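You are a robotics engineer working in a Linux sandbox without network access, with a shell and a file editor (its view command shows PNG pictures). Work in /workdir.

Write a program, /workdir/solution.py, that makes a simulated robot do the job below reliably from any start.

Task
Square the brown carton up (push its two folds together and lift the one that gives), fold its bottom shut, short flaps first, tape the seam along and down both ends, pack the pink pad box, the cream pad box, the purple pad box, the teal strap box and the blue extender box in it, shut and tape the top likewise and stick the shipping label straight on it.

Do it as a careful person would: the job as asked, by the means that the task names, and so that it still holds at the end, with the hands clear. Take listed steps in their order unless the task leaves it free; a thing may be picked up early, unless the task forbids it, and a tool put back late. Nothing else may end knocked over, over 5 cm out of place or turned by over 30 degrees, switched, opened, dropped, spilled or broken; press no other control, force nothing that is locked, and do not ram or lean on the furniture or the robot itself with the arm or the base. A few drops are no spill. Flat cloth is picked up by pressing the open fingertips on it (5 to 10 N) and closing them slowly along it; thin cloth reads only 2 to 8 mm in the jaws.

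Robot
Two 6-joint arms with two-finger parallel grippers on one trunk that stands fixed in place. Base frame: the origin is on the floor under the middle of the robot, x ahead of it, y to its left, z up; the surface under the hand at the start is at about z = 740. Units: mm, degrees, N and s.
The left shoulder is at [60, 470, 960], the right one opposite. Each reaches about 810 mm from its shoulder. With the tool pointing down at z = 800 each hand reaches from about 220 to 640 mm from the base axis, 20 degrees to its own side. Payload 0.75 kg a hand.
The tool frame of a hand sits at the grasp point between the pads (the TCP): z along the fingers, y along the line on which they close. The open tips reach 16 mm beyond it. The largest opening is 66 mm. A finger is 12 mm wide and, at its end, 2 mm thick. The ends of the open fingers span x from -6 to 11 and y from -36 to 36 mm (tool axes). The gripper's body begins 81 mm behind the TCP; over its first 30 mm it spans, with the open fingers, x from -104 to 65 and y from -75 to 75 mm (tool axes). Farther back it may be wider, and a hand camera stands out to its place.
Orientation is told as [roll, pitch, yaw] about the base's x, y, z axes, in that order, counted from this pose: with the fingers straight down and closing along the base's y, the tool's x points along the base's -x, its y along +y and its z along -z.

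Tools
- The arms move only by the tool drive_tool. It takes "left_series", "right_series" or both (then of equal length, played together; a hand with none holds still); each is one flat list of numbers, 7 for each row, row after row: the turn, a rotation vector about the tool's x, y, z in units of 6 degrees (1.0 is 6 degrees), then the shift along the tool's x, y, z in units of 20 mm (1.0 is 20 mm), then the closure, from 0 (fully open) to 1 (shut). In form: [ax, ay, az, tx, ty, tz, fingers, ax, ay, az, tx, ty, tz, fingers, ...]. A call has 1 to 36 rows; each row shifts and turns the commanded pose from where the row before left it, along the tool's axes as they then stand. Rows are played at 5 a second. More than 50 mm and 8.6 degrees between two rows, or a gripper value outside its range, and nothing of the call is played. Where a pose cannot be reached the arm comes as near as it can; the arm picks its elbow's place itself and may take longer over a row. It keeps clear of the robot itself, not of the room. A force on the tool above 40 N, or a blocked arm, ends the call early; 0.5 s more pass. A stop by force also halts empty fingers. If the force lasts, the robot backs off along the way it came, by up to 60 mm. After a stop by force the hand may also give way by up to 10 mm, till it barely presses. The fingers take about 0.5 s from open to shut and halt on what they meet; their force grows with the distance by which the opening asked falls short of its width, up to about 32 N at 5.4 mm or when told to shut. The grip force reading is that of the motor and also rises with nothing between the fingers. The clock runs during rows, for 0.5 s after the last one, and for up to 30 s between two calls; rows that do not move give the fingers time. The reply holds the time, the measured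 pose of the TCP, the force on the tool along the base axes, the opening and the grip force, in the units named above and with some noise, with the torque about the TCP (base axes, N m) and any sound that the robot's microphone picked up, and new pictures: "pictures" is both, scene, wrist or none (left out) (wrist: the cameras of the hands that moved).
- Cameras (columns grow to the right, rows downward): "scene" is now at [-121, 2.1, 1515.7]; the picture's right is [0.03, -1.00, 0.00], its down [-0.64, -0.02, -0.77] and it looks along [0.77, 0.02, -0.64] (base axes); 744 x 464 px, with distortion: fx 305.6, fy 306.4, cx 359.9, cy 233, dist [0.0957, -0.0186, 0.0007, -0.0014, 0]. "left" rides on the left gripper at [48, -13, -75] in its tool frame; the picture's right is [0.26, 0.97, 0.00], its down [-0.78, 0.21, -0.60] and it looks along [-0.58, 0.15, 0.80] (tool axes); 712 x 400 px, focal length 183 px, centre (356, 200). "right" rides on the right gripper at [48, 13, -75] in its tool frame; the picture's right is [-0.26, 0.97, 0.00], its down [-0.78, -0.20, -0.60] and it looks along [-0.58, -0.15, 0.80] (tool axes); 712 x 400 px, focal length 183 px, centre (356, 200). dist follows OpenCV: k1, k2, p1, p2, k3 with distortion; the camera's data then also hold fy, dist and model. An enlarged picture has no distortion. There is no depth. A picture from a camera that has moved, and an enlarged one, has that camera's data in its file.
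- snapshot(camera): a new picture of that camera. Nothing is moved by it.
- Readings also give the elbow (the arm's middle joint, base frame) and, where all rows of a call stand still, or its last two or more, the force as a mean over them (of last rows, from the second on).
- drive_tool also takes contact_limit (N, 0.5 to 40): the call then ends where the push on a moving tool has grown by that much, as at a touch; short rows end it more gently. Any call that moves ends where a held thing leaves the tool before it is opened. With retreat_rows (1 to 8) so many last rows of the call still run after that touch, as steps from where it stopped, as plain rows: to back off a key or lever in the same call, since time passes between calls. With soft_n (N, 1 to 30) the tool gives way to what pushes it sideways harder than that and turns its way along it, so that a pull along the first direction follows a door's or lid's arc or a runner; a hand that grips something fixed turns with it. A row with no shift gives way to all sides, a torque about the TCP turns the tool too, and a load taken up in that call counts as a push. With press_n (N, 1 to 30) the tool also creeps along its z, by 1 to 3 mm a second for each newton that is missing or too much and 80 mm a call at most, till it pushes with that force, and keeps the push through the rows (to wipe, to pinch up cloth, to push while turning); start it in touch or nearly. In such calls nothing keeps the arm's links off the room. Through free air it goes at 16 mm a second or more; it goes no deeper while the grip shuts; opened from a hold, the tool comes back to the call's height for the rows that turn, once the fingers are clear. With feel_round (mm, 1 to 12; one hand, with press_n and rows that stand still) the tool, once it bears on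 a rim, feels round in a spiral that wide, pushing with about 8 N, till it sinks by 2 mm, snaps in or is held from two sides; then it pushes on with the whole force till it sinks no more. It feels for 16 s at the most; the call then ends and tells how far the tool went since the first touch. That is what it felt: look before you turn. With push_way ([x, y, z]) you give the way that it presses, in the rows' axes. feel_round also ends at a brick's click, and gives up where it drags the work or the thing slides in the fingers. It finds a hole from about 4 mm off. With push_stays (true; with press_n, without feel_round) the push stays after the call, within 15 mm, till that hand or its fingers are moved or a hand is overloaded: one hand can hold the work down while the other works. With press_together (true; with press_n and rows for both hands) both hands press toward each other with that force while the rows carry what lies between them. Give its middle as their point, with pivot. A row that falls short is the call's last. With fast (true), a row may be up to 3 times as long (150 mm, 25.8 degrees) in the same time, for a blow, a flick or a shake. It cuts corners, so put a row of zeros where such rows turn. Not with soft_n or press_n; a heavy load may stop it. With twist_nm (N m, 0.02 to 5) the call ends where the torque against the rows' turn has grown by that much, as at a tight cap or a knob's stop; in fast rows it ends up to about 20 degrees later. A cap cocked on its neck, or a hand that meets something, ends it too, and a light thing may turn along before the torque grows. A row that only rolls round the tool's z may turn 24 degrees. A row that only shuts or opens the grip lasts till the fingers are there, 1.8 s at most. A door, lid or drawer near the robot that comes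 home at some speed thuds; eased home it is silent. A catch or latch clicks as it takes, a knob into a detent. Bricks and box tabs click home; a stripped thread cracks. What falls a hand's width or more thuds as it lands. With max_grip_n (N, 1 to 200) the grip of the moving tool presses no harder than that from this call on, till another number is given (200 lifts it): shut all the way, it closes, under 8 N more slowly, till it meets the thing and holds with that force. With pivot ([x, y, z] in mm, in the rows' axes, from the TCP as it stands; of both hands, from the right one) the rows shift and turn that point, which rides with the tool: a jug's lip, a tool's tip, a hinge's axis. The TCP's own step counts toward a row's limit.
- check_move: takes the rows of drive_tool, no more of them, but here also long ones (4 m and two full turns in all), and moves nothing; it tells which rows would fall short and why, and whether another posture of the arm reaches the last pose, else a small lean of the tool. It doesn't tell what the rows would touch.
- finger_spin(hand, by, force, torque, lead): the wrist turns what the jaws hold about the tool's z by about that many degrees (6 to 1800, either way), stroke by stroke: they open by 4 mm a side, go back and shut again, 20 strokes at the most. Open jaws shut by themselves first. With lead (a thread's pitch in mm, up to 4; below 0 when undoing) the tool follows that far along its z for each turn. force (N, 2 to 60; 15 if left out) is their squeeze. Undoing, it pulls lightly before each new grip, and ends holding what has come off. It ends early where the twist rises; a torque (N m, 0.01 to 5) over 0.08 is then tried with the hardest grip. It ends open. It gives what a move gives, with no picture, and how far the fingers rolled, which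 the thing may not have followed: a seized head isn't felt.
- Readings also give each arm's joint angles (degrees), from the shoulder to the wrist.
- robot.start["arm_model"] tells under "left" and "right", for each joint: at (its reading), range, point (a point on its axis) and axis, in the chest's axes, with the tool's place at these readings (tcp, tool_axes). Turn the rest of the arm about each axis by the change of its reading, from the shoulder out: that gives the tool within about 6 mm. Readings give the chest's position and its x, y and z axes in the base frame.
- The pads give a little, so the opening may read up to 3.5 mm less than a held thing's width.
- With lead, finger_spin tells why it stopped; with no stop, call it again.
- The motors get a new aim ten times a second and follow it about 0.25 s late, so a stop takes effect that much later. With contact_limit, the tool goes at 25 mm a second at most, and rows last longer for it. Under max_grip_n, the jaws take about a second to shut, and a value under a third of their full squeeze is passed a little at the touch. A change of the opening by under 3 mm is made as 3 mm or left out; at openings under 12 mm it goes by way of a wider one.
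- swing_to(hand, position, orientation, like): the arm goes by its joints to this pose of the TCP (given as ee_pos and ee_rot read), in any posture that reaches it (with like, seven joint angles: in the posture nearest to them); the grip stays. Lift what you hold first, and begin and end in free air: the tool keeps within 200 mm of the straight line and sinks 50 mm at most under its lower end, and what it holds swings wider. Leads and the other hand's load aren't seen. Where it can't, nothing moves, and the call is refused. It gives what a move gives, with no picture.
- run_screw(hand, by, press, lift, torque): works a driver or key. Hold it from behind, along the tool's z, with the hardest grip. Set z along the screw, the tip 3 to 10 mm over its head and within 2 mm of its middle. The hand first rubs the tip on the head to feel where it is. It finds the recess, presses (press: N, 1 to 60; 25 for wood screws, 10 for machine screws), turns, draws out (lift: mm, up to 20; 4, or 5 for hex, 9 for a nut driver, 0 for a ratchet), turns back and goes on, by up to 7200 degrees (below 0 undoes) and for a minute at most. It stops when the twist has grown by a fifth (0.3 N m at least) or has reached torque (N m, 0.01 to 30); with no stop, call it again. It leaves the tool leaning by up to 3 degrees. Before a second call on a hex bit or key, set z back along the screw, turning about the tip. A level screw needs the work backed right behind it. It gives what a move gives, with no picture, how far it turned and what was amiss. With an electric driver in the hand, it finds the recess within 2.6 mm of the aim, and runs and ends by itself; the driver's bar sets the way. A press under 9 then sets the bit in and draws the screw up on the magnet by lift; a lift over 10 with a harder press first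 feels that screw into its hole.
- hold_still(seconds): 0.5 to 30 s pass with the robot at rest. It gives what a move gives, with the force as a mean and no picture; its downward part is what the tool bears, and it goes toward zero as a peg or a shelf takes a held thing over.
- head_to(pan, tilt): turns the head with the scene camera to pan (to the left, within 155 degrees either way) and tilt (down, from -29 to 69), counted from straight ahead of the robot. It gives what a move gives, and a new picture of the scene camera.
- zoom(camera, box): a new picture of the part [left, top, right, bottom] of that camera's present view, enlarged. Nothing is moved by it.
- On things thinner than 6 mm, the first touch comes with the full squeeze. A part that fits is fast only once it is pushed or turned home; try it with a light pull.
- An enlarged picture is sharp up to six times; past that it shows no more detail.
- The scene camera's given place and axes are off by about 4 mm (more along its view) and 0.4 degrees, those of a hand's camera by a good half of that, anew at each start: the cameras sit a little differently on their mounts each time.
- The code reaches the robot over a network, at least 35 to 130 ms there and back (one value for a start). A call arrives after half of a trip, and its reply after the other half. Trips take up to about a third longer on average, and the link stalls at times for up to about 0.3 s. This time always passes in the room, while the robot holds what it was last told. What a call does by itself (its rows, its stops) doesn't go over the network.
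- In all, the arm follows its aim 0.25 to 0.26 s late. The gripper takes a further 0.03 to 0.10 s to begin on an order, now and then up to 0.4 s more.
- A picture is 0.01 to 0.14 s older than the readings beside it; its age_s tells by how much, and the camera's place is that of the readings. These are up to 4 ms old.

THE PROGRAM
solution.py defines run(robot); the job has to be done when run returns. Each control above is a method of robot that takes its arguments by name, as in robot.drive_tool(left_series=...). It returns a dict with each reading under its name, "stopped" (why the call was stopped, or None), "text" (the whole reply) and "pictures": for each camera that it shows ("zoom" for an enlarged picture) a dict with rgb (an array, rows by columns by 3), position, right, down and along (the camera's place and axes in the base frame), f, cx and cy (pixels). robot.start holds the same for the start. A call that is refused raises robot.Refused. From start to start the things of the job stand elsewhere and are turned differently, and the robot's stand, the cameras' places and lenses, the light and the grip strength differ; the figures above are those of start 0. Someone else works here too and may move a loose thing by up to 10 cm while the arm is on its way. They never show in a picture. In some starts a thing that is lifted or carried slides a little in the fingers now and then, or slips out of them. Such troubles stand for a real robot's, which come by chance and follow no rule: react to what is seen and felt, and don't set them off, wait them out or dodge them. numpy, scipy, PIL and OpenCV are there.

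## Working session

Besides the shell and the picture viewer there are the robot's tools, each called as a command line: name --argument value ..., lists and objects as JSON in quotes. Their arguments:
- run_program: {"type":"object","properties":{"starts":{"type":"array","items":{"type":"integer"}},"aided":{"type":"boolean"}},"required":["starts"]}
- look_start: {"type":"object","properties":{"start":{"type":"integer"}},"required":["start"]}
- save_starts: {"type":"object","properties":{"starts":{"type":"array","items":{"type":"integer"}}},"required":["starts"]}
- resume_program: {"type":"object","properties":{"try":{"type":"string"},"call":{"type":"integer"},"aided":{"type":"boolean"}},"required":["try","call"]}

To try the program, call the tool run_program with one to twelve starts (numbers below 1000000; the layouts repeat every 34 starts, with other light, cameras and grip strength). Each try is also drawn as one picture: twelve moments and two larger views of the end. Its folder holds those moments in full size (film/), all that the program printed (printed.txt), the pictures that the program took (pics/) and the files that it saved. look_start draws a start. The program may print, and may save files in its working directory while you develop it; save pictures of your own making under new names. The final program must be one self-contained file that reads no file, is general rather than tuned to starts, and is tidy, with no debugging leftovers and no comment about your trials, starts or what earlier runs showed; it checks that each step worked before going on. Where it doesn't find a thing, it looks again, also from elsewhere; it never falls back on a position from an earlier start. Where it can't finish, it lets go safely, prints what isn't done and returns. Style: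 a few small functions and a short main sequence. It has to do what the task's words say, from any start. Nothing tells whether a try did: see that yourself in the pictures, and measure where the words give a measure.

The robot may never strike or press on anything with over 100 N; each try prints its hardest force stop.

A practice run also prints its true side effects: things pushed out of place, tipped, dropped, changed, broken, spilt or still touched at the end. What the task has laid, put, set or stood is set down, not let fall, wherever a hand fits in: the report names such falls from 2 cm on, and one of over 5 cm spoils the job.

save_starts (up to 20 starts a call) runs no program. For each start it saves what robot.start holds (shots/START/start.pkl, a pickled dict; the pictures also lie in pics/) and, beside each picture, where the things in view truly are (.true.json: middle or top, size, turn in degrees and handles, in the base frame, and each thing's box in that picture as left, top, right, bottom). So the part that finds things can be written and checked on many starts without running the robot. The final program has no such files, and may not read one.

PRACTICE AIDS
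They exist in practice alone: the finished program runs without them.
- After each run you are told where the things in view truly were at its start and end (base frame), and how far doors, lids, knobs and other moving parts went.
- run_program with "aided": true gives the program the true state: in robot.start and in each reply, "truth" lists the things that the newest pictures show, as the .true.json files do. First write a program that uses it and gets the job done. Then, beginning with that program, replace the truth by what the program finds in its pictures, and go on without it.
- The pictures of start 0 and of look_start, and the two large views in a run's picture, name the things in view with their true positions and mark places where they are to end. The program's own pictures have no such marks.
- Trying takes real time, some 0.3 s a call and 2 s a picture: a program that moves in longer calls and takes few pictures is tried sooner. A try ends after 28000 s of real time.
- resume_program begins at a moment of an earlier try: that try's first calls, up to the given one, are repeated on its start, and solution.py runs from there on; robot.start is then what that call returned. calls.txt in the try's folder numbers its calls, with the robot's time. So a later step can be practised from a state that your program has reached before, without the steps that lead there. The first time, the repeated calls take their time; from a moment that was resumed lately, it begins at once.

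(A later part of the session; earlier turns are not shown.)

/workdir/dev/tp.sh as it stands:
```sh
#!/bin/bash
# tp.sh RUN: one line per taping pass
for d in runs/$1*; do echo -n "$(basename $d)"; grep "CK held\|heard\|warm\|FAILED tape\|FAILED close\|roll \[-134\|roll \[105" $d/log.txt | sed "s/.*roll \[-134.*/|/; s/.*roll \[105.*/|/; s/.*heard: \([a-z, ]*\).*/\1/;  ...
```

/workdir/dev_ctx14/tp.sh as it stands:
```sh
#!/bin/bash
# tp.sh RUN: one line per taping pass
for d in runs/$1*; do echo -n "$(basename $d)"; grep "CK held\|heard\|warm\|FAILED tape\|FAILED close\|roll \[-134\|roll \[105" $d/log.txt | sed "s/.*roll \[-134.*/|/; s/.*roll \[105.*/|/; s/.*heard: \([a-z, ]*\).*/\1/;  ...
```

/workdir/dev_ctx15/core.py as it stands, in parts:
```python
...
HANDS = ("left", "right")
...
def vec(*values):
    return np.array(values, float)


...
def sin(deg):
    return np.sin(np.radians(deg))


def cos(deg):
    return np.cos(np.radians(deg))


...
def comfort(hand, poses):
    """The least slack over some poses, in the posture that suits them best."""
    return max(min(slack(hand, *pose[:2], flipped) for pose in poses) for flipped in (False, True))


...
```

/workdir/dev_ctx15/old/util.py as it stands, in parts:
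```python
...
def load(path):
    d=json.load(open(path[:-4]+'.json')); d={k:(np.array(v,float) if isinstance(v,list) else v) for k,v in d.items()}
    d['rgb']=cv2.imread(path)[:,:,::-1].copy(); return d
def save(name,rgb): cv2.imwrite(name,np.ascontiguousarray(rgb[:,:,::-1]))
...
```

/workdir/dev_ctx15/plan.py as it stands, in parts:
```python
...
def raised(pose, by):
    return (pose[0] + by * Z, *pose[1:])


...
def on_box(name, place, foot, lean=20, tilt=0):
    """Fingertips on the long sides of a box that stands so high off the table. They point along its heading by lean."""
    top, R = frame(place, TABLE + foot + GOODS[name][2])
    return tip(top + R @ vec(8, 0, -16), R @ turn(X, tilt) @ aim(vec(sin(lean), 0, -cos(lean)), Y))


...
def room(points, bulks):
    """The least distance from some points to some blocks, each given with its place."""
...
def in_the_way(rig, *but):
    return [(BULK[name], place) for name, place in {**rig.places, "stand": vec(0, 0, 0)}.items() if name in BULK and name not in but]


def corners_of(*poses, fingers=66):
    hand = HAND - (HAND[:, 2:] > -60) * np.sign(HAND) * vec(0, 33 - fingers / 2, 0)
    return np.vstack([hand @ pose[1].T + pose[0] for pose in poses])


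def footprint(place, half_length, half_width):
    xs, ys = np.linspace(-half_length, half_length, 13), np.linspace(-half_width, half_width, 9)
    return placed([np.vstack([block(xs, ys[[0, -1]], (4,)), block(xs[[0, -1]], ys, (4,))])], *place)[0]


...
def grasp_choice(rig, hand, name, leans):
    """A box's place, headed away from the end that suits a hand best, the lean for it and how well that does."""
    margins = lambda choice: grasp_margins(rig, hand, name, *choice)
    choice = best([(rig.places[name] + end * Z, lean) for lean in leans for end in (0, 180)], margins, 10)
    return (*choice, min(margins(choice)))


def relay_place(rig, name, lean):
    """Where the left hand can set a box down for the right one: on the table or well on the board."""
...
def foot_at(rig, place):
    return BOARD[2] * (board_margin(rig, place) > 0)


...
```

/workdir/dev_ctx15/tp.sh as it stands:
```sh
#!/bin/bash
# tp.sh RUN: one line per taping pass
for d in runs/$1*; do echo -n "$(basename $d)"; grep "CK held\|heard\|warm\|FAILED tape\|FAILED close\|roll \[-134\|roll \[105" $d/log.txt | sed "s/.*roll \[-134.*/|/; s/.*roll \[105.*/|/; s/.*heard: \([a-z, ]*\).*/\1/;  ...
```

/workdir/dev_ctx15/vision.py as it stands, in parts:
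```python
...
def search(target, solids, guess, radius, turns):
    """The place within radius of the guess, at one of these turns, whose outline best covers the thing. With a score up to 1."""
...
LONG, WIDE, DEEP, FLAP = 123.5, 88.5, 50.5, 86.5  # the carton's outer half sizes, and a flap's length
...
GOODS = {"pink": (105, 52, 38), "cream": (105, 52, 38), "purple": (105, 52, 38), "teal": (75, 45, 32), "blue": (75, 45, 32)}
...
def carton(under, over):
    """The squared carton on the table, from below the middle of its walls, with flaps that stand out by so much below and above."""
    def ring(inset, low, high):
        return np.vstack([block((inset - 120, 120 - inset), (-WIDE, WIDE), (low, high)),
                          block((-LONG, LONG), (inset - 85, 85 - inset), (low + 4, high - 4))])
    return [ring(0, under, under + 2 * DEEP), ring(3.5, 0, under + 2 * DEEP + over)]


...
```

```bash
cd /workdir && sed -n 228,272p runs/104_start91/log.txt | cut -c1-230
```

```text
[461]   locate carton with its top loose scene [ 406.7 -191.1  -71.1] score 0.46 match 0.52
[461]   locate carton with its top shut scene [ 407.1 -191.9  -71.1] score 0.44 match 0.48
[462]   locate carton with its top open scene [ 405.9 -190.6  -71.3] score 0.81 match 0.86
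[463]   locate cream scene [477.3 248.8  -4. ] score 0.78 match 0.99
[463]   best -7 (array([477.3, 248.8,  -4. ]), 20)
[463]   best 23 (array([477.3, 248.8,  -4. ]), 20)
[463]   best 22 [335.  15.  20.]
[466]   locate cream left [471.6 248.9  -4. ] score 0.90 match 1.00
[466]   seen [477.3 248.8  -4. ] [471.6 248.9  -4. ] [472.0, 244.0, 767.0] yaw -4.0 tilt 0
[472]   astride L p[474.2 246.5 785.7] e[ 0.  -2.2  0.7] er[-0.3 -0.1 -0.1] F[ 1. -1.  5.] w66.0
[472]   at box L p[474.2 246.5 785.7] e[ 0.  -2.2  0.7] er[-0.3 -0.1 -0.1] F[ 1. -1.  5.] w66.0
[479]   put [335.0, 11.0, 760.0] yaw 20.0 tilt 0 C [486.0, -169.0, 792.0] -71.0 tilt 90 back.b=90 back.wall=88 front.b=90 left.wall=92 right.b=90 L p[338.6  15.5 777.5] e[ 1.2 -0.3  0.5] er[-0.2 -0.3 -0.1] F[ 0. -3.  5.] w50.5
[485]   locate cream scene [334.6  13.8  19.6] score 0.78 match 0.84
[489]   locate cream right [337.2  14.2  20.1] score 0.77 match 0.91
[489]   seen [334.6  13.8  19.6] [337.2  14.2  20.1] [335.0, 11.0, 759.0] yaw 20.0 tilt 0
[496]   astride R p[339.8  15.8 779.8] e[0.2 0.8 2.8] er[ 0.3 -0.3 -0. ] F[-0. -4.  5.] w66.0
[497]   at box R p[338.5  15.5 777.3] e[-1.1  0.4  0.3] er[-0.  -0.1  0.6] F[ -7. -15.   3.] w66.0
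[498] FAILED pack the cream box is not in the hand C [486.0, -169.0, 792.0] -71.0 tilt 90 back.b=90 back.wall=88 front.b=90 left.b=90 left.wall=92
[498]   where L p[ 218.5  401.2 1099.4] e[-1.5  1.2 -0.6] er[-0.2  0.1  0. ] F[ 4. -2.  1.] w61.5 R p[338.6  16.  776.8] e[-1.   1.  -0.2] er[0.1 0.1 0.2] F[-1. -2.  4.] w0.0
[511]   locate carton with its top open scene [ 405.8 -190.6  -71.2] score 0.81 match 0.87
[511]   locate carton with its top loose scene [ 406.4 -190.2  -71.1] score 0.46 match 0.51
[511]   locate carton with its top shut scene [ 406.4 -190.6  -71.1] score 0.45 match 0.49
[512]   locate carton with its top open scene [ 405.9 -190.5  -71.2] score 0.80 match 0.87
[513]   locate cream scene [421.2  -1.7  19.6] score 0.81 match 0.93
[513]   best -15 (array([421.2,  -1.7, 199.6]), 20)
[513]   best -9 (array([421.2,  -1.7, 199.6]), 30)
[513]   best 20 [335.  15.  20.]
[517]   locate cream left [421.7  -2.5 200.2] score 0.92 match 0.90
[517]   seen [421.2  -1.7 199.6] [421.7  -2.5 200.2] [422.0, -5.0, 759.0] yaw 20.0 tilt 0
[526]   astride L p[401.8  13.6 828.4] e[-19.9  16.1  52.5] er[-1.6 -1.4  0.3] F[-13.  12.   1.] w66.0
[526] FAILED pack a finger has landed on the cream box C [486.0, -169.0, 792.0] -71.0 tilt 90 back.b=90 back.wall=88 front.b=90 left.b=90 left.wall=92
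[526]   where L p[401.8  13.6 828.4] e[-19.9  16.1  52.5] er[-1.6 -1.4  0.3] F[-13.  12.   1.] w66.0 R p[ 219.  -400.8 1100. ] e[-1.  -0.8 -0. ] er[ 0.1  0.3 -0. ] F[4. 2. 1.] w20.0
[540]   locate carton with its top open scene [ 406.  -190.8  -71.5] score 0.80 match 0.88
[540]   locate carton with its top loose scene [ 406.8 -192.1  -71.1] score 0.46 match 0.53
[540]   locate carton with its top shut scene [ 406.5 -190.4  -71. ] score 0.44 match 0.44
[541]   locate carton with its top open scene [ 405.7 -190.6  -71.2] score 0.81 match 0.87
[542]   locate cream scene [421.5  -1.7  19.6] score 0.80 match 0.91
[542]   best -14 (array([421.5,  -1.7, 199.6]), 20)
[542]   best -9 (array([421.5,  -1.7, 199.6]), 30)
[542]   best 20 [335.  15.  20.]
[546]   locate cream left [421.6  -2.7 200.1] score 0.92 match 0.90
[546]   seen [421.5  -1.7 199.6] [421.6  -2.7 200.1] [422.0, -5.0, 759.0] yaw 20.0 tilt 0
[555]   astride L p[402.   13.5 836.8] e[-19.6  16.3  60.9] er[-1.6 -1.4  0.1] F[ 5. -4.  4.] w66.0
[555] FAILED pack a finger has landed on the cream box C [486.0, -169.0, 792.0] -71.0 tilt 90 back.b=90 back.wall=88 front.b=90 left.b=90 left.wall=92
[555]   where L p[402.   13.5 836.8] e[-19.6  16.3  60.9] er[-1.6 -1.4  0.1] F[ 5. -4.  4.] w66.0 R p[ 219.6 -400.3 1100.1] e[-0.4 -0.3  0.1] er[ 0.  -0.1 -0.2] F[4. 0. 2.] w40.0
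```

```bash
cd /workdir && python3 - <<'E'
import glob,re
for f in sorted(glob.glob('runs/*/log.txt'),key=lambda f:int(f.split('/')[1].split('_')[0])):
    n=int(f.split('/')[1].split('_')[0])
    if n<80: continue
    L=open(f).read().split('\n')
    for i,l in enumerate(L):
        if 'FAILED pack' in l:
            m=re.search(r'the (\w+) (box|has)',l); nm=m.group(1) if m else '?'
            b=[x for x in L[:i] if f'locate {nm} ' in x][-1:]; a=[x for x in L[i:] if f'locate {nm} ' in x][:1]
            g=lambda x:re.sub(r' +',' ',re.search(r'(\w+ \[[^\]]*\])',x[0][8:]).group(1)) if x else ''
            print(f.split('/')[1],l[:75].split(' C ')[0],'|',g(b),'->',g(a))
E
```

```text
080_start21 [500] FAILED pack a finger has landed on the pink box C(old) None None tilt | right [390.9 32.3 -3.1] -> scene [392.7 32.9 -3. ]
080_start15 [408] FAILED pack a finger has landed on the cream box C(old) None None til | left [517.8 63.6 -3.5] -> scene [522.1 63.8 -3.8]
080_start15 [455] FAILED pack the cream box is not in the hand C(old) None None tilt No | right [307.1 -12.9 0.1] -> scene [369.8 -62.5 0.4]
080_start15 [591] FAILED pack a move was cut short: stopped in row 5 (left hand): the h |  -> 
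083_start23 [429] FAILED pack a move was cut short: stopped in row 11 (right hand): the |  -> 
083_start23 [464] FAILED pack a move was cut short: stopped in row 10 (right hand): the |  -> 
083_start23 [504] FAILED pack a move was cut short: stopped in row 11 (right hand): the |  -> 
083_start23 [537] FAILED pack a move was cut short: stopped in row 11 (right hand): the |  -> 
083_start23 [571] FAILED pack a move was cut short: stopped in row 12 (right hand): the |  -> 
083_start21 [424] FAILED pack the cream box is not in the hand | right [320.5 -45. -0.2] -> scene [403.8 -53.5 -0.3]
083_start21 [526] FAILED pack a finger has landed on the purple box | right [337.8 47.9 20.1] -> scene [339.7 47.2 20.2]
094_start37 [463] FAILED pack a finger has landed on the cream box | right [339.5 16.4 20.5] -> scene [386.7 6.3 22.3]
094_start37 [491] FAILED pack a finger has landed on the cream box | left [383.4 3.6 202.3] -> scene [386.6 6.2 22.3]
094_start37 [634] FAILED pack a finger has landed on the teal box | left [495.2 135.5 2.6] -> scene [499.3 135.1 3.2]
094_start41 [488] FAILED pack a finger has landed on the purple box C(old) [445.0, -211 | left [616.6 148.4 19.4] -> scene [583.1 198.5 20.3]
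094_start67 [593] FAILED pack a finger has landed on the purple box | right [335.7 -1.3 -40.2] -> scene [334.1 0.1 -40.5]
094_start44 [499] FAILED pack a finger has landed on the purple box C(old) [475.0, -189 | left [614.3 90.9 0.6] -> scene [616.6 92.3 0.3]
094_start50 [407] FAILED pack a finger has landed on the pink box | left [357.9 284.1 -3.3] -> scene [311.8 309.8 -2.2]
094_start50 [679] FAILED pack a finger has landed on the blue box | right [304.5 29.2 20.2] -> scene [302.1 29.7 19.8]
094_start35 [413] FAILED pack the pink has been moved C(old) [465.0, -125.0, 792.0] -65 | right [305.3 48.4 19.4] -> scene [303.6 47.5 19.5]
094_start35 [431] FAILED pack the pink has been moved | right [305.2 48.5 19.6] -> scene [303.6 47.6 19.5]
094_start35 [449] FAILED pack the pink has been moved | right [305.4 49.2 19.7] -> scene [303.6 47.5 19.5]
094_start35 [467] FAILED pack the pink has been moved | right [305. 49.7 20. ] -> scene [303.5 47.5 19.5]
094_start35 [485] FAILED pack the pink has been moved | right [305. 48.9 19.8] -> 
100_start69 [388] FAILED pack a finger has landed on the pink box | left [515.2 336.9 1.1] -> scene [577.2 328.4 -3.4]
100_start73 [515] FAILED pack a move was cut short: stopped in row 2 (right hand): the  |  -> 
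100_start77 [386] FAILED pack a finger has landed on the pink box | left [562.8 329.8 2.6] -> scene [538.7 327.1 3.2]
100_start70 [861] FAILED pack the purple box is not in the hand | right [304.4 -21. 0. ] -> scene [231.1 -11.3 0.3]
100_start74 [457] FAILED pack a finger has landed on the cream box | right [309.5 15. 20.2] -> scene [353.3 -12.4 20. ]
100_start74 [479] FAILED pack a move was cut short: stopped in row 2 (left hand): the f |  -> 
100_start74 [600] FAILED pack a move was cut short: stopped in row 18 (right hand): the |  -> 
104_start89 [398] FAILED pack a finger has landed on the pink box | right [389. 39.2 -2.7] -> scene [360.7 65.8 -4.1]
104_start89 [425] FAILED pack a finger has landed on the pink box | left [354.4 61.9 175.7] -> scene [360.4 61.9 -3.9]
104_start91 [498] FAILED pack the cream box is not in the hand | right [337.2 14.2 20.1] -> scene [421.2 -1.7 19.6]
104_start91 [526] FAILED pack a finger has landed on the cream box | left [421.7 -2.5 200.2] -> scene [421.5 -1.7 19.6]
104_start91 [555] FAILED pack a finger has landed on the cream box | left [421.6 -2.7 200.1] -> scene [421.3 -1.8 19.6]
104_start91 [584] FAILED pack a finger has landed on the cream box | left [421.7 -2.8 200.1] -> scene [421.3 -1.8 19.6]
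104_start91 [613] FAILED pack a finger has landed on the cream box | left [421.5 -2.2 200.3] -> 
104_start81 [522] FAILED pack a finger has landed on the purple box C(old) [485.0, -165 | left [566.2 200.9 3.7] -> scene [574.5 232.9 2.5]
104_start86 [436] FAILED pack the cream box is not in the hand C(old) [480.0, -180.0, 7 | left [546.1 170.2 -4.8] -> scene [460.9 197.2 -2.5]
104_start88 [481] FAILED pack the cream box is not in the hand | left [367.1 237.4 3.2] -> scene [468.3 243.9 2.9]
104_start90 [770] FAILED pack the blue box is not in the hand | right [307. 16.7 20. ] -> scene [397.7 21.5 19.3]
```

```bash
cd /workdir && grep -n "^GOODS\|^BOARD\|^LONG\|^UNDER\|^def carton" -A3 dev/vision.py | head -50; cat > dev/g3.py <<'E'
exec(open('/workdir/dev/off.py').read())
note=lambda *a:None
import sys
class G: pass
def gm(rig,hand,name,place,lean,tilt,fingers):
    pose=on_box(name,place,foot_at(rig,place),lean,tilt)
    yield room(corners_of(pose,fingers=fingers), in_the_way(rig, name, "goods board") + [(carton(3.5, FLAP), rig.places["carton"])]) + 5
    yield comfort(hand, [pose, raised(pose, 70)])
def bestm(rig,name,leans,tilts,fingers):
    r=-99
    for hand in HANDS:
      for lean in leans:
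        for tilt in tilts:
          for end in (0,180):
            m=np.inf
            for v in gm(rig,hand,name,rig.places[name]+end*Z,lean,tilt,fingers):
                m=min(m,v)
                if m<r: break
            r=max(r,m)
            if r>8: return r
    return r
rs=np.random.RandomState(0); out=[]
for f in sorted(glob.glob('/workdir/runs/10[04]_start*/ck_stand_upright.pkl')):
    d=pickle.load(open(f,'rb'))[0]; g=G(); g.places={k:v for k,v in d['places'].items()}; g.edge=d['edge']
    for name in GOODS:
        home=g.places[name]; spots=[home]
        if grasp_choice(g,'right',name,[20])[2]<5: spots.append(relay_place(g,name,20))
        for k,s in enumerate(spots):
          for _ in range(4):
            a=rs.uniform(0,360); p=s+rs.uniform(35,100)*vec(cos(a),sin(a),0); g.places[name]=p
            fp=footprint(p,*np.divide(GOODS[name][:2],2))+10*Z
            gap=room(fp,in_the_way(g,name,'goods board')+[(carton(3.5,FLAP),g.places['carton'])])
            if gap<5 or p[0]<g.edge+10: continue
            out.append((k,gap,bestm(g,name,[20,30,10,40],[0],66),bestm(g,name,[20,30,10,40],[0,12,-12,22,-22],66),bestm(g,name,[20,30,10,40],[0,12,-12,22,-22],56)))
        del g.places[name]
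o=np.array(out); np.save('/workdir/dev/g3.npy',o)
for k in(0,1):
    s=o[o[:,0]==k]; print('board' if k==0 else 'relay',len(s),[[(s[:,c]<t).mean().round(2).item() for t in(5,0,-5)] for c in(2,3,4)])
    s=s[s[:,1]>15]; print('  gap>15',len(s),[[(s[:,c]<t).mean().round(2).item() for t in(5,0,-5)] for c in(2,3,4)])
E
time python3 dev/g3.py
```

```text
129:LONG, WIDE, DEEP, FLAP = 123.5, 88.5, 50.5, 86.5  # the carton's outer half sizes, and a flap's length
130:UNDER = {"bottom": FLAP, "top": 3.5}  # how high its walls are off the table with this side up
131:GOODS = {"pink": (105, 52, 38), "cream": (105, 52, 38), "purple": (105, 52, 38), "teal": (75, 45, 32), "blue": (75, 45, 32)}
132:BOARD, LABEL = (350, 170, 8), (114, 76, 1)
133-GUN_LEVEL, LABEL_LEVEL = 29.0, 74.0  # above the table
134-ROLLER = vec(104, -60, 0)  # the tape gun's roller, from the middle of the roll
135-
--
181:def carton(under, over):
182-    """The squared carton on the table, from below the middle of its walls, with flaps that stand out by so much below and above."""
183-    def ring(inset, low, high):
184-        return np.vstack([block((inset - 120, 120 - inset), (-WIDE, WIDE), (low, high)),
board 325 [[0.03, 0.02, 0.02], [0.02, 0.01, 0.0], [0.02, 0.01, 0.0]]
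  gap>15 300 [[0.03, 0.02, 0.02], [0.02, 0.01, 0.0], [0.02, 0.01, 0.0]]
relay 337 [[0.32, 0.28, 0.23], [0.03, 0.0, 0.0], [0.01, 0.0, 0.0]]
  gap>15 301 [[0.27, 0.22, 0.16], [0.0, 0.0, 0.0], [0.0, 0.0, 0.0]]
real	0m21.589s
user	0m17.809s
sys	0m0.159s
```

```bash
cd /workdir && grep -n "^\[\(39[0-9]\|4[0-4][0-9]\)\]" runs/104_start89/log.txt | grep -v "top loose\|top shut" | cut -c1-200 | head -30; grep -h "astride" runs/104_*/log.txt | sed 's/.*astride \(.\).* e\[\([^]]*\)\].*/\1 \2/' | awk '{printf "%s %.0f %.0f %.0f; ",$1,$2,$3,$4}' | cut -c1-1500
```

```text
209:[398]   astride R p[393.4  46.8 807.6] e[ 1.9  7.7 22.6] er[ 2.  -1.1  0.4] F[-4. -2. 19.] w65.5
210:[398] FAILED pack a finger has landed on the pink box C [436.0, -240.0, 792.0] -73.0 tilt 90 back.b=90 back.wall=88 front.b=90 left.b=90 left.wall=92
211:[398]   where L p[ 218.6  401.2 1099.7] e[-1.4  1.2 -0.3] er[-0.1  0.2  0. ] F[ 4. -1. -0.] w43.9 R p[393.4  46.8 807.6] e[ 1.9  7.7 22.6] er[ 2.  -1.1  0.4] F[-4. -2. 19.] w65.5
212:[411]   locate carton with its top open scene [ 356.3 -256.9  -73.2] score 0.84 match 0.82
215:[412]   locate carton with its top open scene [ 356.3 -256.8  -73.2] score 0.84 match 0.82
216:[413]   locate pink scene [360.7  65.8  -4.1] score 0.92 match 0.88
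217:[413]   best -1 (array([360.7,  65.8,  -4.1]), 20)
218:[413]   best -1 (array([360.7,  65.8, 175.9]), 30)
219:[413]   best 17 [320. -45.   0.]
220:[418]   locate pink left [354.4  61.9 175.7] score 0.90 match 1.00
221:[418]   seen [360.7  65.8 175.9] [354.4  61.9 175.7] [354.0, 60.0, 767.0] yaw 176.0 tilt 0
222:[425]   astride L p[354.7  54.1 802.5] e[ 0.3 -7.8 18.7] er[-1.7 -0.8  0.5] F[-13.  11.  19.] w65.0
223:[425] FAILED pack a finger has landed on the pink box C [436.0, -240.0, 792.0] -73.0 tilt 90 back.b=90 front.b=90 left.b=90 left.wall=92
224:[425]   where L p[354.7  54.1 802.5] e[ 0.3 -7.8 18.7] er[-1.7 -0.8  0.5] F[-13.  11.  19.] w65.0 R p[ 218.9 -400.8 1099.4] e[-1.1 -0.8 -0.6] er[-0.2  0.2 -0. ] F[5. 1. 1.] w65.8
225:[440]   locate carton with its top open scene [ 356.3 -256.8  -73.2] score 0.84 match 0.82
228:[441]   locate carton with its top open scene [ 356.3 -256.9  -73.2] score 0.84 match 0.83
229:[442]   locate pink scene [360.4  61.9  -3.9] score 0.86 match 1.00
230:[442]   best 3 (array([360.4,  61.9,  -3.9]), 20)
231:[442]   best 3 (array([360.4,  61.9, 176.1]), 30)
232:[442]   best 17 [320. -45.   0.]
233:[447]   locate pink left [353.7  57.5 176. ] score 0.88 match 1.00
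234:[447]   seen [360.4  61.9 176.1] [353.7  57.5 176. ] [354.0, 56.0, 767.0] yaw 176.0 tilt 0
L -0 0 0; R 1 -1 -0; L 0 -1 0; R 1 -2 -0; L 0 1 2; R 1 2 2; L 0 0 1; R -1 -1 0; L 1 0 1; R 1 1 0; L -1 1 2; R 1 4 5; L -1 0 -0; R 1 1 5; L 2 -1 19; L -1 0 0; R 0 -1 -1; L -1 -1 -2; R -1 -0 0; L -0 1 0; R -0 2 4; L 1 -3 2; R 1 2 5; L 1 -1 0; R 0 2 3; L -0 -0 -0; R 1 -0 0; L 0 1 3; R 0 0 0; L -0 0 1; R 1 -1 0; R -0 0 1; L -1 3 -4; R -0 0 1; L 1 0 -0; R 1 1 4; L -0 -0 -0; R -1 1 0; L 1 -0 4; R 1 3 2; L -0 1 1; R -0 1 1; L 1 2 -1; R -1 -0 2; L 2 0 1; R -0 -1 -1; L -0 0 1; R 1 4 4; L -0 1 -1; R -1 -0 -1; L 0 0 1; R 1 -2 -1; L 0 -0 -1; R -0 -1 0; L 1 0 2; R 0 0 0; L -0 2 -1; R -0 -2 -2; L 1 1 0; R -1 -1 1; L -0 2 0; R -1 2 2; L 0 -0 0; L 1 -3 5; R -0 0 4; L -0 0 -1; R -0 3 3; L 2 2 -0; R -1 -2 -1; L 0 2 0; R -0 1 2; L 1 -0 -0; R 1 -0 0; L -1 0 -1; R 2 0 4; L 1 -2 1; R 0 2 4; L 0 1 0; R -1 -2 -2; L 2 2 1; R -0 -0 -1; L 1 1 1; R 1 -0 -0; L 0 -0 -1; L 0 0 -1; R -1 -1 -1; L -1 1 -3; R -1 -2 -1; L 0 0 -0; R 1 3 4; L -1 -0 -1; R -0 -1 -0; R 2 8 23; L 0 -8 19; L 1 -3 9; R -0 -0 -0; L 2 -2 1; R -1 1 0; L 1 1 -1; R -0 -0 0; L 2 0 2; R 2 0 2; L -2 -0 2; R 1 -0 -0; L -1 1 1; R 0 1 2; L -2 0 1; R -0 -2 -2; L 3 -1 6; R 0 -1 -0; L -1 -0 -2; R 1 3 4; L -1 1 -1; R 1 -1 0; R 2 3 6; L 2 1 2; R 1 -1 -0; L 0 -2 1; R 0 1 3; L -20 16 52; L -20 16 61; L -22 19 56; L -19 17 58; 
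```

```bash
cd /workdir && for r in 100 104; do for d in runs/${r}_start*; do echo -n "$(grep 'CK press_label' $d/log.txt | grep -o 'back.wall=[0-9]*' | cut -d= -f2) "; done; echo; done; dev/tp.sh 104 | cut -c1-200; grep -n "warm\|FAILED" runs/104_start81/log.txt | cut -c1-150
```

```text
90 89  89 90 90 89  89 89 88 91 
88 88 88 88 88 88 88 88 88 88 88  
104_start80
   [177]bottom:rr|rrrrrrrrrr|rrS s=1.02 l=1.03 r=1.14
   [675]top:rr|rrrrrrrrr|rrS s=1.08 l=1.1 r=0.98
104_start81
   [191]bottom:rr|rrrrrrrrrrr|rrS s=1.05 l=1.05 r=1.17
   [747]top:r|S, rrrrrrrrr|rrS s=0.45 l=1.08 r=0.58 F(the tape does ) s=0.45 l=1.09 r=0.57
   [925]top+:r|S, rrrrrrrrr|rrS s=0.46 l=1.09 r=0.6 F(the tape does ) s=0.46 l=1.1 r=0.58

104_start82
   [258]bottom:rr|rrrrrrrrr|rrrS s=1.1 l=1.09 r=1.1
   [758]top:rr|rrrrrrrrr|rrS s=1.09 l=1.18 r=1.67
104_start83
   [192]bottom:rr|rrrrrrrrr|rrS s=1.06 l=1.13 r=1.19
   [677]top:rr|rrrrrrrrr|rrS s=1.0 l=1.01 r=1.3
104_start84
   [201]bottom: F(the carton has) s=0.45 l=0.5 r=0.54
   [253]bottom+:rr|rrrrrrrrrr|rrS s=1.11 l=1.23 r=1.06
   [774]top:rr|rrrrrrrrr|rrrS s=1.1 l=1.25 r=1.6
104_start85
   [189]bottom: F(a move was cut)rr|rrrrrrrrrr|rrrS s=1.08 l=1.11 r=1.05
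   [753]top:rr|rrrrrrrrr|rrrS s=1.04 l=1.13 r=1.05
104_start86
   [190]bottom:rr|rrrrrrrrr|rrS s=1.04 l=1.14 r=1.06
   [702]top:rr|rrrrrrrrr|rrS s=1.11 l=1.16 r=1.05
104_start87
   [256]bottom:rr|rrrrrrrrr|rrS s=1.06 l=1.06 r=1.18
   [765]top:rr|rrrrrrrrr|rrS s=1.07 l=1.11 r=1.04
104_start88
   [242]bottom:rr|rrrrrrrrrr|rrS s=1.12 l=1.03 r=1.13
   [750]top:rr|rrrrrrrrrr|rrrS s=1.13 l=1.1 r=0.98
104_start89
   [190]bottom:rr|rrrrrrrrr|rS s=1.11 l=1.11 r=1.32
   [760]top:rr|rrrrrrrrr|rrS s=0.99 l=1.0 r=1.17
104_start90
   [276]bottom: F(a move was cut)rr|rrrrrrrrr|rrrS s=1.07 l=1.16 r=1.1
   [862]top:rr|rrrrrrrrr|rrS s=1.08 l=1.16 r=1.23
104_start91
   [188]bottom: F(a move was cut)rr|rrrrrrrrr|rrrS s=1.01 l=0.98 r=1.0
169:[310]   warm scene ['1.05' '1.24' '0.48']
170:[313]   warm left ['1.05' '1.08' '0.49']
171:[319]   warm right ['1.17' '1.29' '0.57']
257:[522] FAILED pack a finger has landed on the purple box C(old) [485.0, -165.0, 792.0] -71.0 tilt 90 back.wall=88 left.b=90 left.wall=92
432:[861]   warm scene ['0.45' '1.24' '0.47']
433:[865]   warm left ['1.08' '1.12' '0.49']
434:[872]   warm right ['0.58' '1.3' '0.58']
435:[875] FAILED close the tape does not stick all along C [477.0, -175.0, 792.0] -73.0 tilt 90 back.t=90 back.wall=88 front.t=90 left.t=90 right.b=90
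442:[890]   warm scene ['0.45' '1.23' '0.47']
443:[894]   warm left ['1.09' '1.12' '0.49']
444:[901]   warm right ['0.57' '1.22' '0.61']
539:[1044]   warm scene ['0.46' '1.25' '0.48']
540:[1048]   warm left ['1.09' '1.12' '0.49']
541:[1055]   warm right ['0.6' '1.18' '0.58']
542:[1058] FAILED close the tape does not stick all along C [478.0, -174.0, 792.0] -73.0 tilt 90 back.t=90 back.wall=88 front.t=90 left.t=90 right.t=9
549:[1073]   warm scene ['0.46' '1.23' '0.48']
550:[1077]   warm left ['1.1' '1.13' '0.5']
551:[1084]   warm right ['0.58' '1.21' '0.61']
646:[1224]   warm scene ['0.46' '1.23' '0.47']
647:[1228]   warm left ['1.06' '1.1' '0.49']
648:[1235]   warm right ['0.59' '1.25' '0.6']
649:[1238] FAILED close the tape does not stick all along C [480.0, -172.0, 792.0] -73.0 tilt 90 back.t=90 back.wall=88 front.t=90 left.t=90 right.t=9
656:[1253]   warm scene ['0.46' '1.24' '0.48']
657:[1257]   warm left ['1.09' '1.11' '0.5']
658:[1264]   warm right ['0.59' '1.22' '0.59']
754:[1411]   warm scene ['1.09' '1.25' '0.47']
755:[1415]   warm left ['1.1' '1.13' '0.5']
756:[1422]   warm right ['1.23' '1.34' '0.59']
```

```bash
cd /workdir && sed -n '/CK held_top /,/roll \[ 75/p' runs/104_start81/log.txt | head -32 | cut -c1-200; echo; sed -n '/CK held_top+++/,/roll \[ 75/p' runs/104_start81/log.txt | grep "roll\|heard\|follow\|grip" | head -22 | cut -c1-200
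```

```text
[747] CK held_top t=1122.7 C [477.0, -175.0, 792.0] -73.0 tilt 90 back.b=90 back.t=90 back.wall=88 front.b=90 front.t=90 left.b=90 left.t=90 left.wall=92 right.t=90
[748]   follow [ 393.5 -193.9  -74.7] 0.44 
[749]   locate tape gun scene [ 486.2 -564.4    5.7] score 0.88 match 0.96
[753]   locate tape gun right [ 484.1 -566.3    5.5] score 0.77 match 1.00
[753]   seen [ 486.2 -564.4    5.7] [ 484.1 -566.3    5.5] OLD [450.0, -577.0, 769.0] yaw 5.0 tilt 0
[758]   at gun pivot -0.0 O-err [3.  0.5 0.3] w 45.6 
[762]   grip [-6.2  0.3 -0.5  0.6 -4.4  0.1] 0.76 n 1 pivot 0.3 O-err [-2.   0.7  0.3] w 21.9 
[767]   grip [ 3.   0.6  1.4 -1.2 -0.2  0.4] 0.60 n 1 pivot 0.7 O-err [ 0.4 -3.4  3. ] w 21.9 
[768]   follow [ 393.5 -193.8  -74.8] 0.45 
[769]   roll [148. -28.   9.] w 21.9 l 8 t -1 ax [-3.  1.] m [-0.  0.  2.] true [137.  -9. -30.] mine [148.  -2. -30.] F 4
[773]   ! drive_tool ['heard: rip']
[773]   roll [124. -28.   9.] w 22.2 l 13 t -1 ax [-3.  0.] m [-4. -0. -0.] true [131.  -8. -28.] mine [135.   1. -28.] F 17
[774]   roll [120. -17.   9.] w 22.3 l 14 t -1 ax [-4.  0.] m [-5. -1.  2.] true [131.  -7. -20.] mine [132.  -1. -19.] F 16
[775]   roll [120.  -6.   9.] w 22.4 l 15 t 0 ax [-1.  0.] m [-3. -0.  2.] true [132.  -4.  -9.] mine [131.  -0.  -8.] F 15
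[776]   roll [120.  -4.  10.] w 22.4 l 15 t 0 ax [-4. -1.] m [-4. -1.  0.] true [131.  -5.  -5.] mine [131.   2.  -4.] F 14
[777]   roll [128.   6.  12.] w 22.1 l 14 t 1 ax [-1. -1.] m [-0.  1. -1.] true [125.  -2.   5.] mine [130.   0.   7.] F 14
[778]   roll [120.  22.  14.] w 22.0 l 15 t 1 ax [-2. -1.] m [ 1. -0.  0.] true [111.  -2.  20.] mine [117.   2.  22.] F 14
[779]   grip [-2.   0.5  0.1  0.6 -1.1  0.5] 0.58 n 1 pivot 0.5 O-err [-0.9 -2.8  3.7] w 22.0 
[780]   follow [ 392.9 -193.1  -74.1] 0.36 
[781]   roll [105.  18.  12.] w 22.0 l 12 t -0 ax [-1.  0.] m [ 0. -0. -1.] true [96. -4. 19.] mine [105.   0.  19.] F 15
[782]   ! drive_tool ['heard: snap, rip']
[782]   roll [103.   9.  12.] w 22.0 l 12 t 0 ax [-1.  0.] m [ 2. -1. -3.] true [91. -2. 12.] mine [101.   2.  12.] F 6
[783]   roll [101.   3.  12.] w 22.0 l 13 t 0 ax [-0.  0.] m [ 2. -1. -9.] true [91. -1. 12.] mine [100.   4.  12.] F 9
[784]   roll [98. -2. 12.] w 22.0 l 13 t 0 ax [-0.  0.] m [  1.  -1. -14.] true [91. -2. 12.] mine [99.  5. 12.] F 12
[785]   locate roller scene [ 396.8 -296.1   -6.6] score 0.77 match 0.78
[785]   aside -0 q 1.55
[786]   ! drive_tool ['heard: rip']
[786]   roll [75. -2. 12.] w 22.0 l 13 t -1 ax [-1.  1.] m [ -1.   0. -13.] true [68. -7. 12.] mine [79.  0. 11.] F 10
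[787]   locate roller scene [ 386.9 -277.4   -6.7] score 0.78 match 0.78
[787]   aside -0 q 1.56
[788]   ! drive_tool ['heard: rip']
[788]   roll [50. -2. 12.] w 22.0 l 13 t -0 ax [0. 1.] m [  1.  -1. -13.] true [44. -3. 11.] mine [52.  1. 11.] F 12

[1289]   follow [ 396.8 -190.5  -74.3] 0.44 
[1303]   grip [-2.6 -0.7  1.4 -0.3 -5.8  0.7] 0.79 n 1 pivot 0.2 O-err [-3.5  0.5  0.2] w 21.9 
[1313]   grip [ 1.5  1.3  1.6 -0.3  0.5 -0.1] 0.60 n 1 pivot 0.6 O-err [-0.4 -4.2  3.3] w 21.9 
[1314]   follow [ 396.7 -190.5  -74.2] 0.45 
[1315]   roll [148. -28.   9.] w 21.9 l 9 t -1 ax [-1.  1.] m [-0. -1.  2.] true [139.  -6. -31.] mine [148.   1. -30.] F 5
[1319]   roll [124. -28.   9.] w 22.3 l 13 t -0 ax [-1.  0.] m [-4.  1. -3.] true [130.  -7. -25.] mine [134.  -1. -25.] F 16
[1320]   ! drive_tool ['heard: rip']
[1320]   roll [124. -28.   9.] w 22.7 l 13 t -1 ax [-3.  0.] m [-4.  0. -3.] true [131.  -6. -25.] mine [128.   1. -25.] F 15
[1321]   ! drive_tool ['heard: rip']
[1321]   roll [120. -17.   9.] w 22.9 l 14 t -1 ax [-4.  0.] m [-4.  0.  1.] true [131.  -6. -19.] mine [125.  -1. -18.] F 15
[1322]   roll [120.  -6.   9.] w 22.9 l 15 t 0 ax [-3. -1.] m [-4. -1.  0.] true [134.  -1.  -7.] mine [124.   2.  -6.] F 16
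[1323]   roll [120.  -4.  10.] w 22.9 l 16 t 1 ax [-1. -1.] m [-1.  1. -0.] true [131.  -3.  -4.] mine [124.   0.  -4.] F 13
[1324]   roll [128.   6.  12.] w 22.2 l 14 t 1 ax [-2. -2.] m [ 1.  0. -2.] true [127.  -1.   6.] mine [129.   0.   8.] F 13
[1325]   roll [120.  22.  14.] w 22.1 l 15 t 2 ax [-1. -2.] m [ 1. -0. -3.] true [113.   1.  23.] mine [119.   2.  25.] F 16
[1326]   grip [-2.6  0.3 -0.3  0.7 -1.6  0.7] 0.60 n 1 pivot 0.2 O-err [-1.6 -3.3  4. ] w 22.1 
[1327]   follow [ 395.8 -189.7  -73.4] 0.32 
[1328]   roll [105.  18.  12.] w 22.0 l 12 t -0 ax [-1.  0.] m [ 1. -0. -3.] true [96. -4. 22.] mine [104.   1.  21.] F 15
[1329]   roll [103.   9.  12.] w 22.0 l 12 t -0 ax [-1.  0.] m [ 1. -0. -5.] true [92. -4. 14.] mine [101.  -0.  14.] F 4
[1330]   ! drive_tool ['heard: rip']
[1330]   roll [101.   3.  12.] w 22.0 l 13 t 0 ax [-0.  0.] m [ 2. -1. -8.] true [91. -1. 12.] mine [99.  3. 11.] F 7
[1331]   roll [98. -2. 12.] w 22.0 l 13 t 0 ax [-0.  0.] m [  1.  -1. -13.] true [89. -2. 12.] mine [99.  5. 11.] F 11
[1332]   locate roller scene [ 400.4 -292.4   -4.7] score 0.76 match 0.83
```

```bash
cd /workdir && for r in 100_start69 100_start72 104_start80 104_start83; do echo $r; sed -n '/CK turn_bottom_up/,/CK bottom/p' runs/$r/log.txt | grep "back.wall" | sed 's/ C[ (].*back.wall=/ /; s/ .[a-z]*\.[bt]=.*//' | cut -c1-40 | tr '\n' ';' ; echo; done
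```

```text
100_start69
[158]   short 90;[164]   rolled 90;[169]   behind 89;[170]   far 89;[179]   round 89;[190] CK held_bottom t=266.0 89;[241]   bears 89;[309] CK bottom t=412.4 89;
100_start72
[147] CK turn_bottom_up t=192.0 92 right;[161]   short 92;[166]   rolled 90;[171]   behind 89;[172] FAILED close a move was cut short:;[214] CK held_bottom t=299.4 91;[243] FAILED tape_seam the tape does not;[303] FAILED tape_seam the tape does not;[362] FAILED tape_seam the tape does not;[391] FAILED close tape_seam did not wor;[426]   down 90;[447] CK held_bottom+ t=610.5 90;[494]   bears 90;[565] CK bottom t=758.4 90;
104_start80
[127] CK turn_bottom_up t=166.9 91 right;[141]   short 91;[147]   rolled 90;[149]   L open 88;[150]   L up 88;[153]   behind 88;[157]   far 88;[159]   L open 88;[160]   L up 88;[166]   round 88;[177] CK held_bottom t=248.6 88;[225]   bears 88;[301] CK bottom t=405.0 88;
104_start83
[141] CK turn_bottom_up t=190.5 90 right;[155]   short 90;[161]   rolled 89;[163]   L open 88;[164]   L up 88;[167]   behind 88;[172]   far 88;[174]   L open 88;[175]   L up 88;[181]   round 88;[192] CK held_bottom t=273.2 88;[244]   bears 88;[312] CK bottom t=424.7 88;
```

```bash
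cd /workdir && cat > dev/re.py <<'E'
import sys,glob,re
for run in sys.argv[1:]:
  for f in sorted(glob.glob(f'/workdir/runs/{run}_start*/log.txt')):
    L=open(f).read().split('\n'); out=[]
    for i,l in enumerate(L):
        if 'roll [148. -28.' in l and 'roll [124. -28.' in ''.join(L[i+1:i+4]):
            s='';rip=False;n=0
            for x in L[i+1:i+40]:
                if 'heard' in x: rip=x.count('rip')*'r'+x.count('snap')*'S'
                m=re.search(r'roll \[ *(\S+) +(\S+).* w (\S+) .*true \[ *(\S+) +(\S+) +(\S+)\] mine \[ *(\S+)',x)
                if m:
                    a,h=float(m[1]),float(m[2]); n+=h==-28
                    if rip: s+=f' {rip}@{a:.0f},{h:.0f}(z{float(m[6]):.0f}'+(f' x{float(m[4]):.0f})' if a<110 else ')')
                    if a==105: dx=float(m[4])-float(m[7])
                    rip=False
                    if a==98: break
            out.append(f'tw{3*n-3}{s} dx{dx:.0f}')
    print(f.split('/')[-2][-2:],' | '.join(out))
E
python3 dev/re.py 100 104 2>&1 | cut -c1-260
```

```text
Traceback (most recent call last):
  File "/workdir/dev/re.py", line 1, in <module>
    import sys,glob,re
  File "/workdir/dev/re.py", line 3, in <module>
    for f in sorted(glob.glob(f'/workdir/runs/{run}_start*/log.txt')):
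```

```bash
cd /workdir && mv dev/re.py dev/rend.py && rm -rf dev/__pycache__/re.* && python3 dev/rend.py 100 104 2>&1 | cut -c1-260
```

```text
68 tw0 r@124,-28(z-28) r@120,-17(z-19) r@103,9(z13 x94) dx-6 | tw0 r@124,-28(z-25) r@120,-17(z-18) r@98,-2(z13 x93) dx-3
69 tw0 r@124,-28(z-28) r@120,-17(z-18) r@101,3(z13 x95) dx-6 | tw0 r@124,-28(z-29) r@120,-6(z-13) r@101,3(z12 x93) dx-8
70 tw54 dx-8 | tw54 dx-8 | tw24 dx-8 | tw0 r@124,-28(z-30) r@120,-6(z-11) r@103,9(z13 x98) dx-7 | tw0 r@124,-28(z-30) r@120,-6(z-10) dx5 | tw54 dx5 | tw24 dx5 | tw3 r@124,-28(z-26) r@120,-17(z-17) r@101,3(z12 x102) r@98,-2(z12 x95) dx-1
71 tw0 r@124,-28(z-29) r@120,-6(z-9) r@103,9(z13 x93) dx-7 | tw0 r@124,-28(z-27) r@120,-6(z-9) r@101,3(z12 x91) dx-8 | tw0 r@124,-28(z-33) r@120,-6(z-16) r@103,9(z12 x91) dx-9 | tw0 r@124,-28(z-29) r@120,-6(z-12) r@101,3(z12 x92) dx-10
72 tw54 dx-10 | tw54 dx-10 | tw24 dx-10 | tw0 r@124,-28(z-27) r@120,-17(z-18) r@103,9(z13 x94) dx-5 | tw0 r@124,-28(z-28) r@120,-6(z-12) r@101,3(z12 x94) dx-4
73 tw3 r@124,-28(z-30) r@120,-6(z-12) r@103,9(z13 x97) dx-5 | tw0 r@124,-28(z-28) r@120,-6(z-9) dx3 | tw0 r@124,-28(z-28) r@120,-6(z-11) r@103,9(z12 x95) dx-4
74 tw0 r@124,-28(z-30) r@120,-6(z-12) r@103,9(z13 x94) dx-7 | tw0 r@124,-28(z-28) r@120,-17(z-18) r@101,3(z12 x93) dx-8
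75 
76 tw0 r@124,-28(z-27) r@120,-6(z-6) r@101,3(z13 x94) dx-7 | tw0 r@124,-28(z-26) r@120,-6(z-10) r@101,3(z12 x91) dx-8
77 tw0 r@124,-28(z-30) r@120,-6(z-11) r@103,9(z13 x95) dx-8 | tw0 r@124,-28(z-27) r@120,-17(z-18) r@101,3(z12 x93) dx-9
78 tw3 r@124,-28(z-29) rS@103,9(z11 x94) dx-9 | tw3 r@124,-28(z-31) rS@103,9(z11 x93) dx-8 | tw3 r@124,-28(z-30) rS@103,9(z11 x93) dx-9 | tw12 r@124,-28(z-27) r@120,-17(z-18) dx45 | tw0 r@124,-28(z-27) r@120,-6(z-8) r@101,3(z12 x91) dx-9
79 tw3 r@124,-28(z-28) r@103,9(z14 x95) dx-8 | tw0 r@124,-28(z-25) r@120,-17(z-18) r@128,6(z8) r@101,3(z12 x93) dx-6
80 tw0 r@124,-28(z-27) r@120,-17(z-18) r@103,9(z13 x94) dx-8 | tw0 r@124,-28(z-29) r@120,-6(z-11) r@103,9(z12 x92) dx-9
81 tw9 r@124,-28(z-33) r@120,-6(z-14) r@103,9(z13 x100) dx-6 | tw0 r@124,-28(z-28) rS@103,9(z12 x91) dx-9 | tw0 r@124,-28(z-26) rS@101,3(z12 x91) dx-11 | tw0 r@124,-28(z-28) rS@101,3(z12 x92) dx-10 | tw3 r@124,-28(z-25) r@120,-17(z-19) r@101,3(z12 x91) dx-8
82 tw0 r@124,-28(z-29) r@120,-6(z-10) r@103,9(z13 x93) dx-7 | tw0 r@124,-28(z-26) r@120,-6(z-9) r@101,3(z12 x92) dx-9
83 tw3 r@124,-28(z-33) r@120,-6(z-14) r@103,9(z13 x95) dx-7 | tw0 r@124,-28(z-27) r@120,-6(z-11) r@101,3(z12 x91) dx-10
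84 tw0 r@124,-28(z-25) r@120,-6(z-3) r@101,3(z13 x94) dx-7 | tw0 r@124,-28(z-25) r@120,-6(z-8) r@98,-2(z12 x91) dx-9
85 tw0 r@124,-28(z-27) r@120,-17(z-18) r@103,9(z13 x94) dx-6 | tw0 r@124,-28(z-28) r@120,-6(z-11) r@103,9(z12 x93) dx-9
86 tw9 r@124,-28(z-29) r@120,-6(z-8) r@101,3(z13 x92) dx-8 | tw6 r@124,-28(z-27) r@120,-6(z-10) r@101,3(z12 x89) dx-13
87 tw0 r@124,-28(z-29) r@120,-6(z-11) r@103,9(z13 x93) dx-6 | tw0 r@124,-28(z-25) r@120,-6(z-10) r@101,3(z12 x91) dx-8
88 tw0 r@124,-28(z-29) r@120,-6(z-10) r@103,9(z13 x96) dx-6 | tw0 r@124,-28(z-27) r@120,-6(z-10) r@101,3(z12 x95) dx-11
89 tw3 r@124,-28(z-31) r@120,-6(z-10) r@103,9(z13 x95) dx-7 | tw0 r@124,-28(z-27) r@120,-17(z-20) r@103,9(z12 x94) dx-8
90 tw0 r@124,-28(z-30) r@120,-6(z-10) r@103,9(z13 x93) dx-5 | tw0 r@124,-28(z-30) r@120,-4(z-7) r@103,9(z12 x93) dx-10
91 tw0 r@124,-28(z-26) r@120,-17(z-16) r@101,3(z13 x93) dx-8
```

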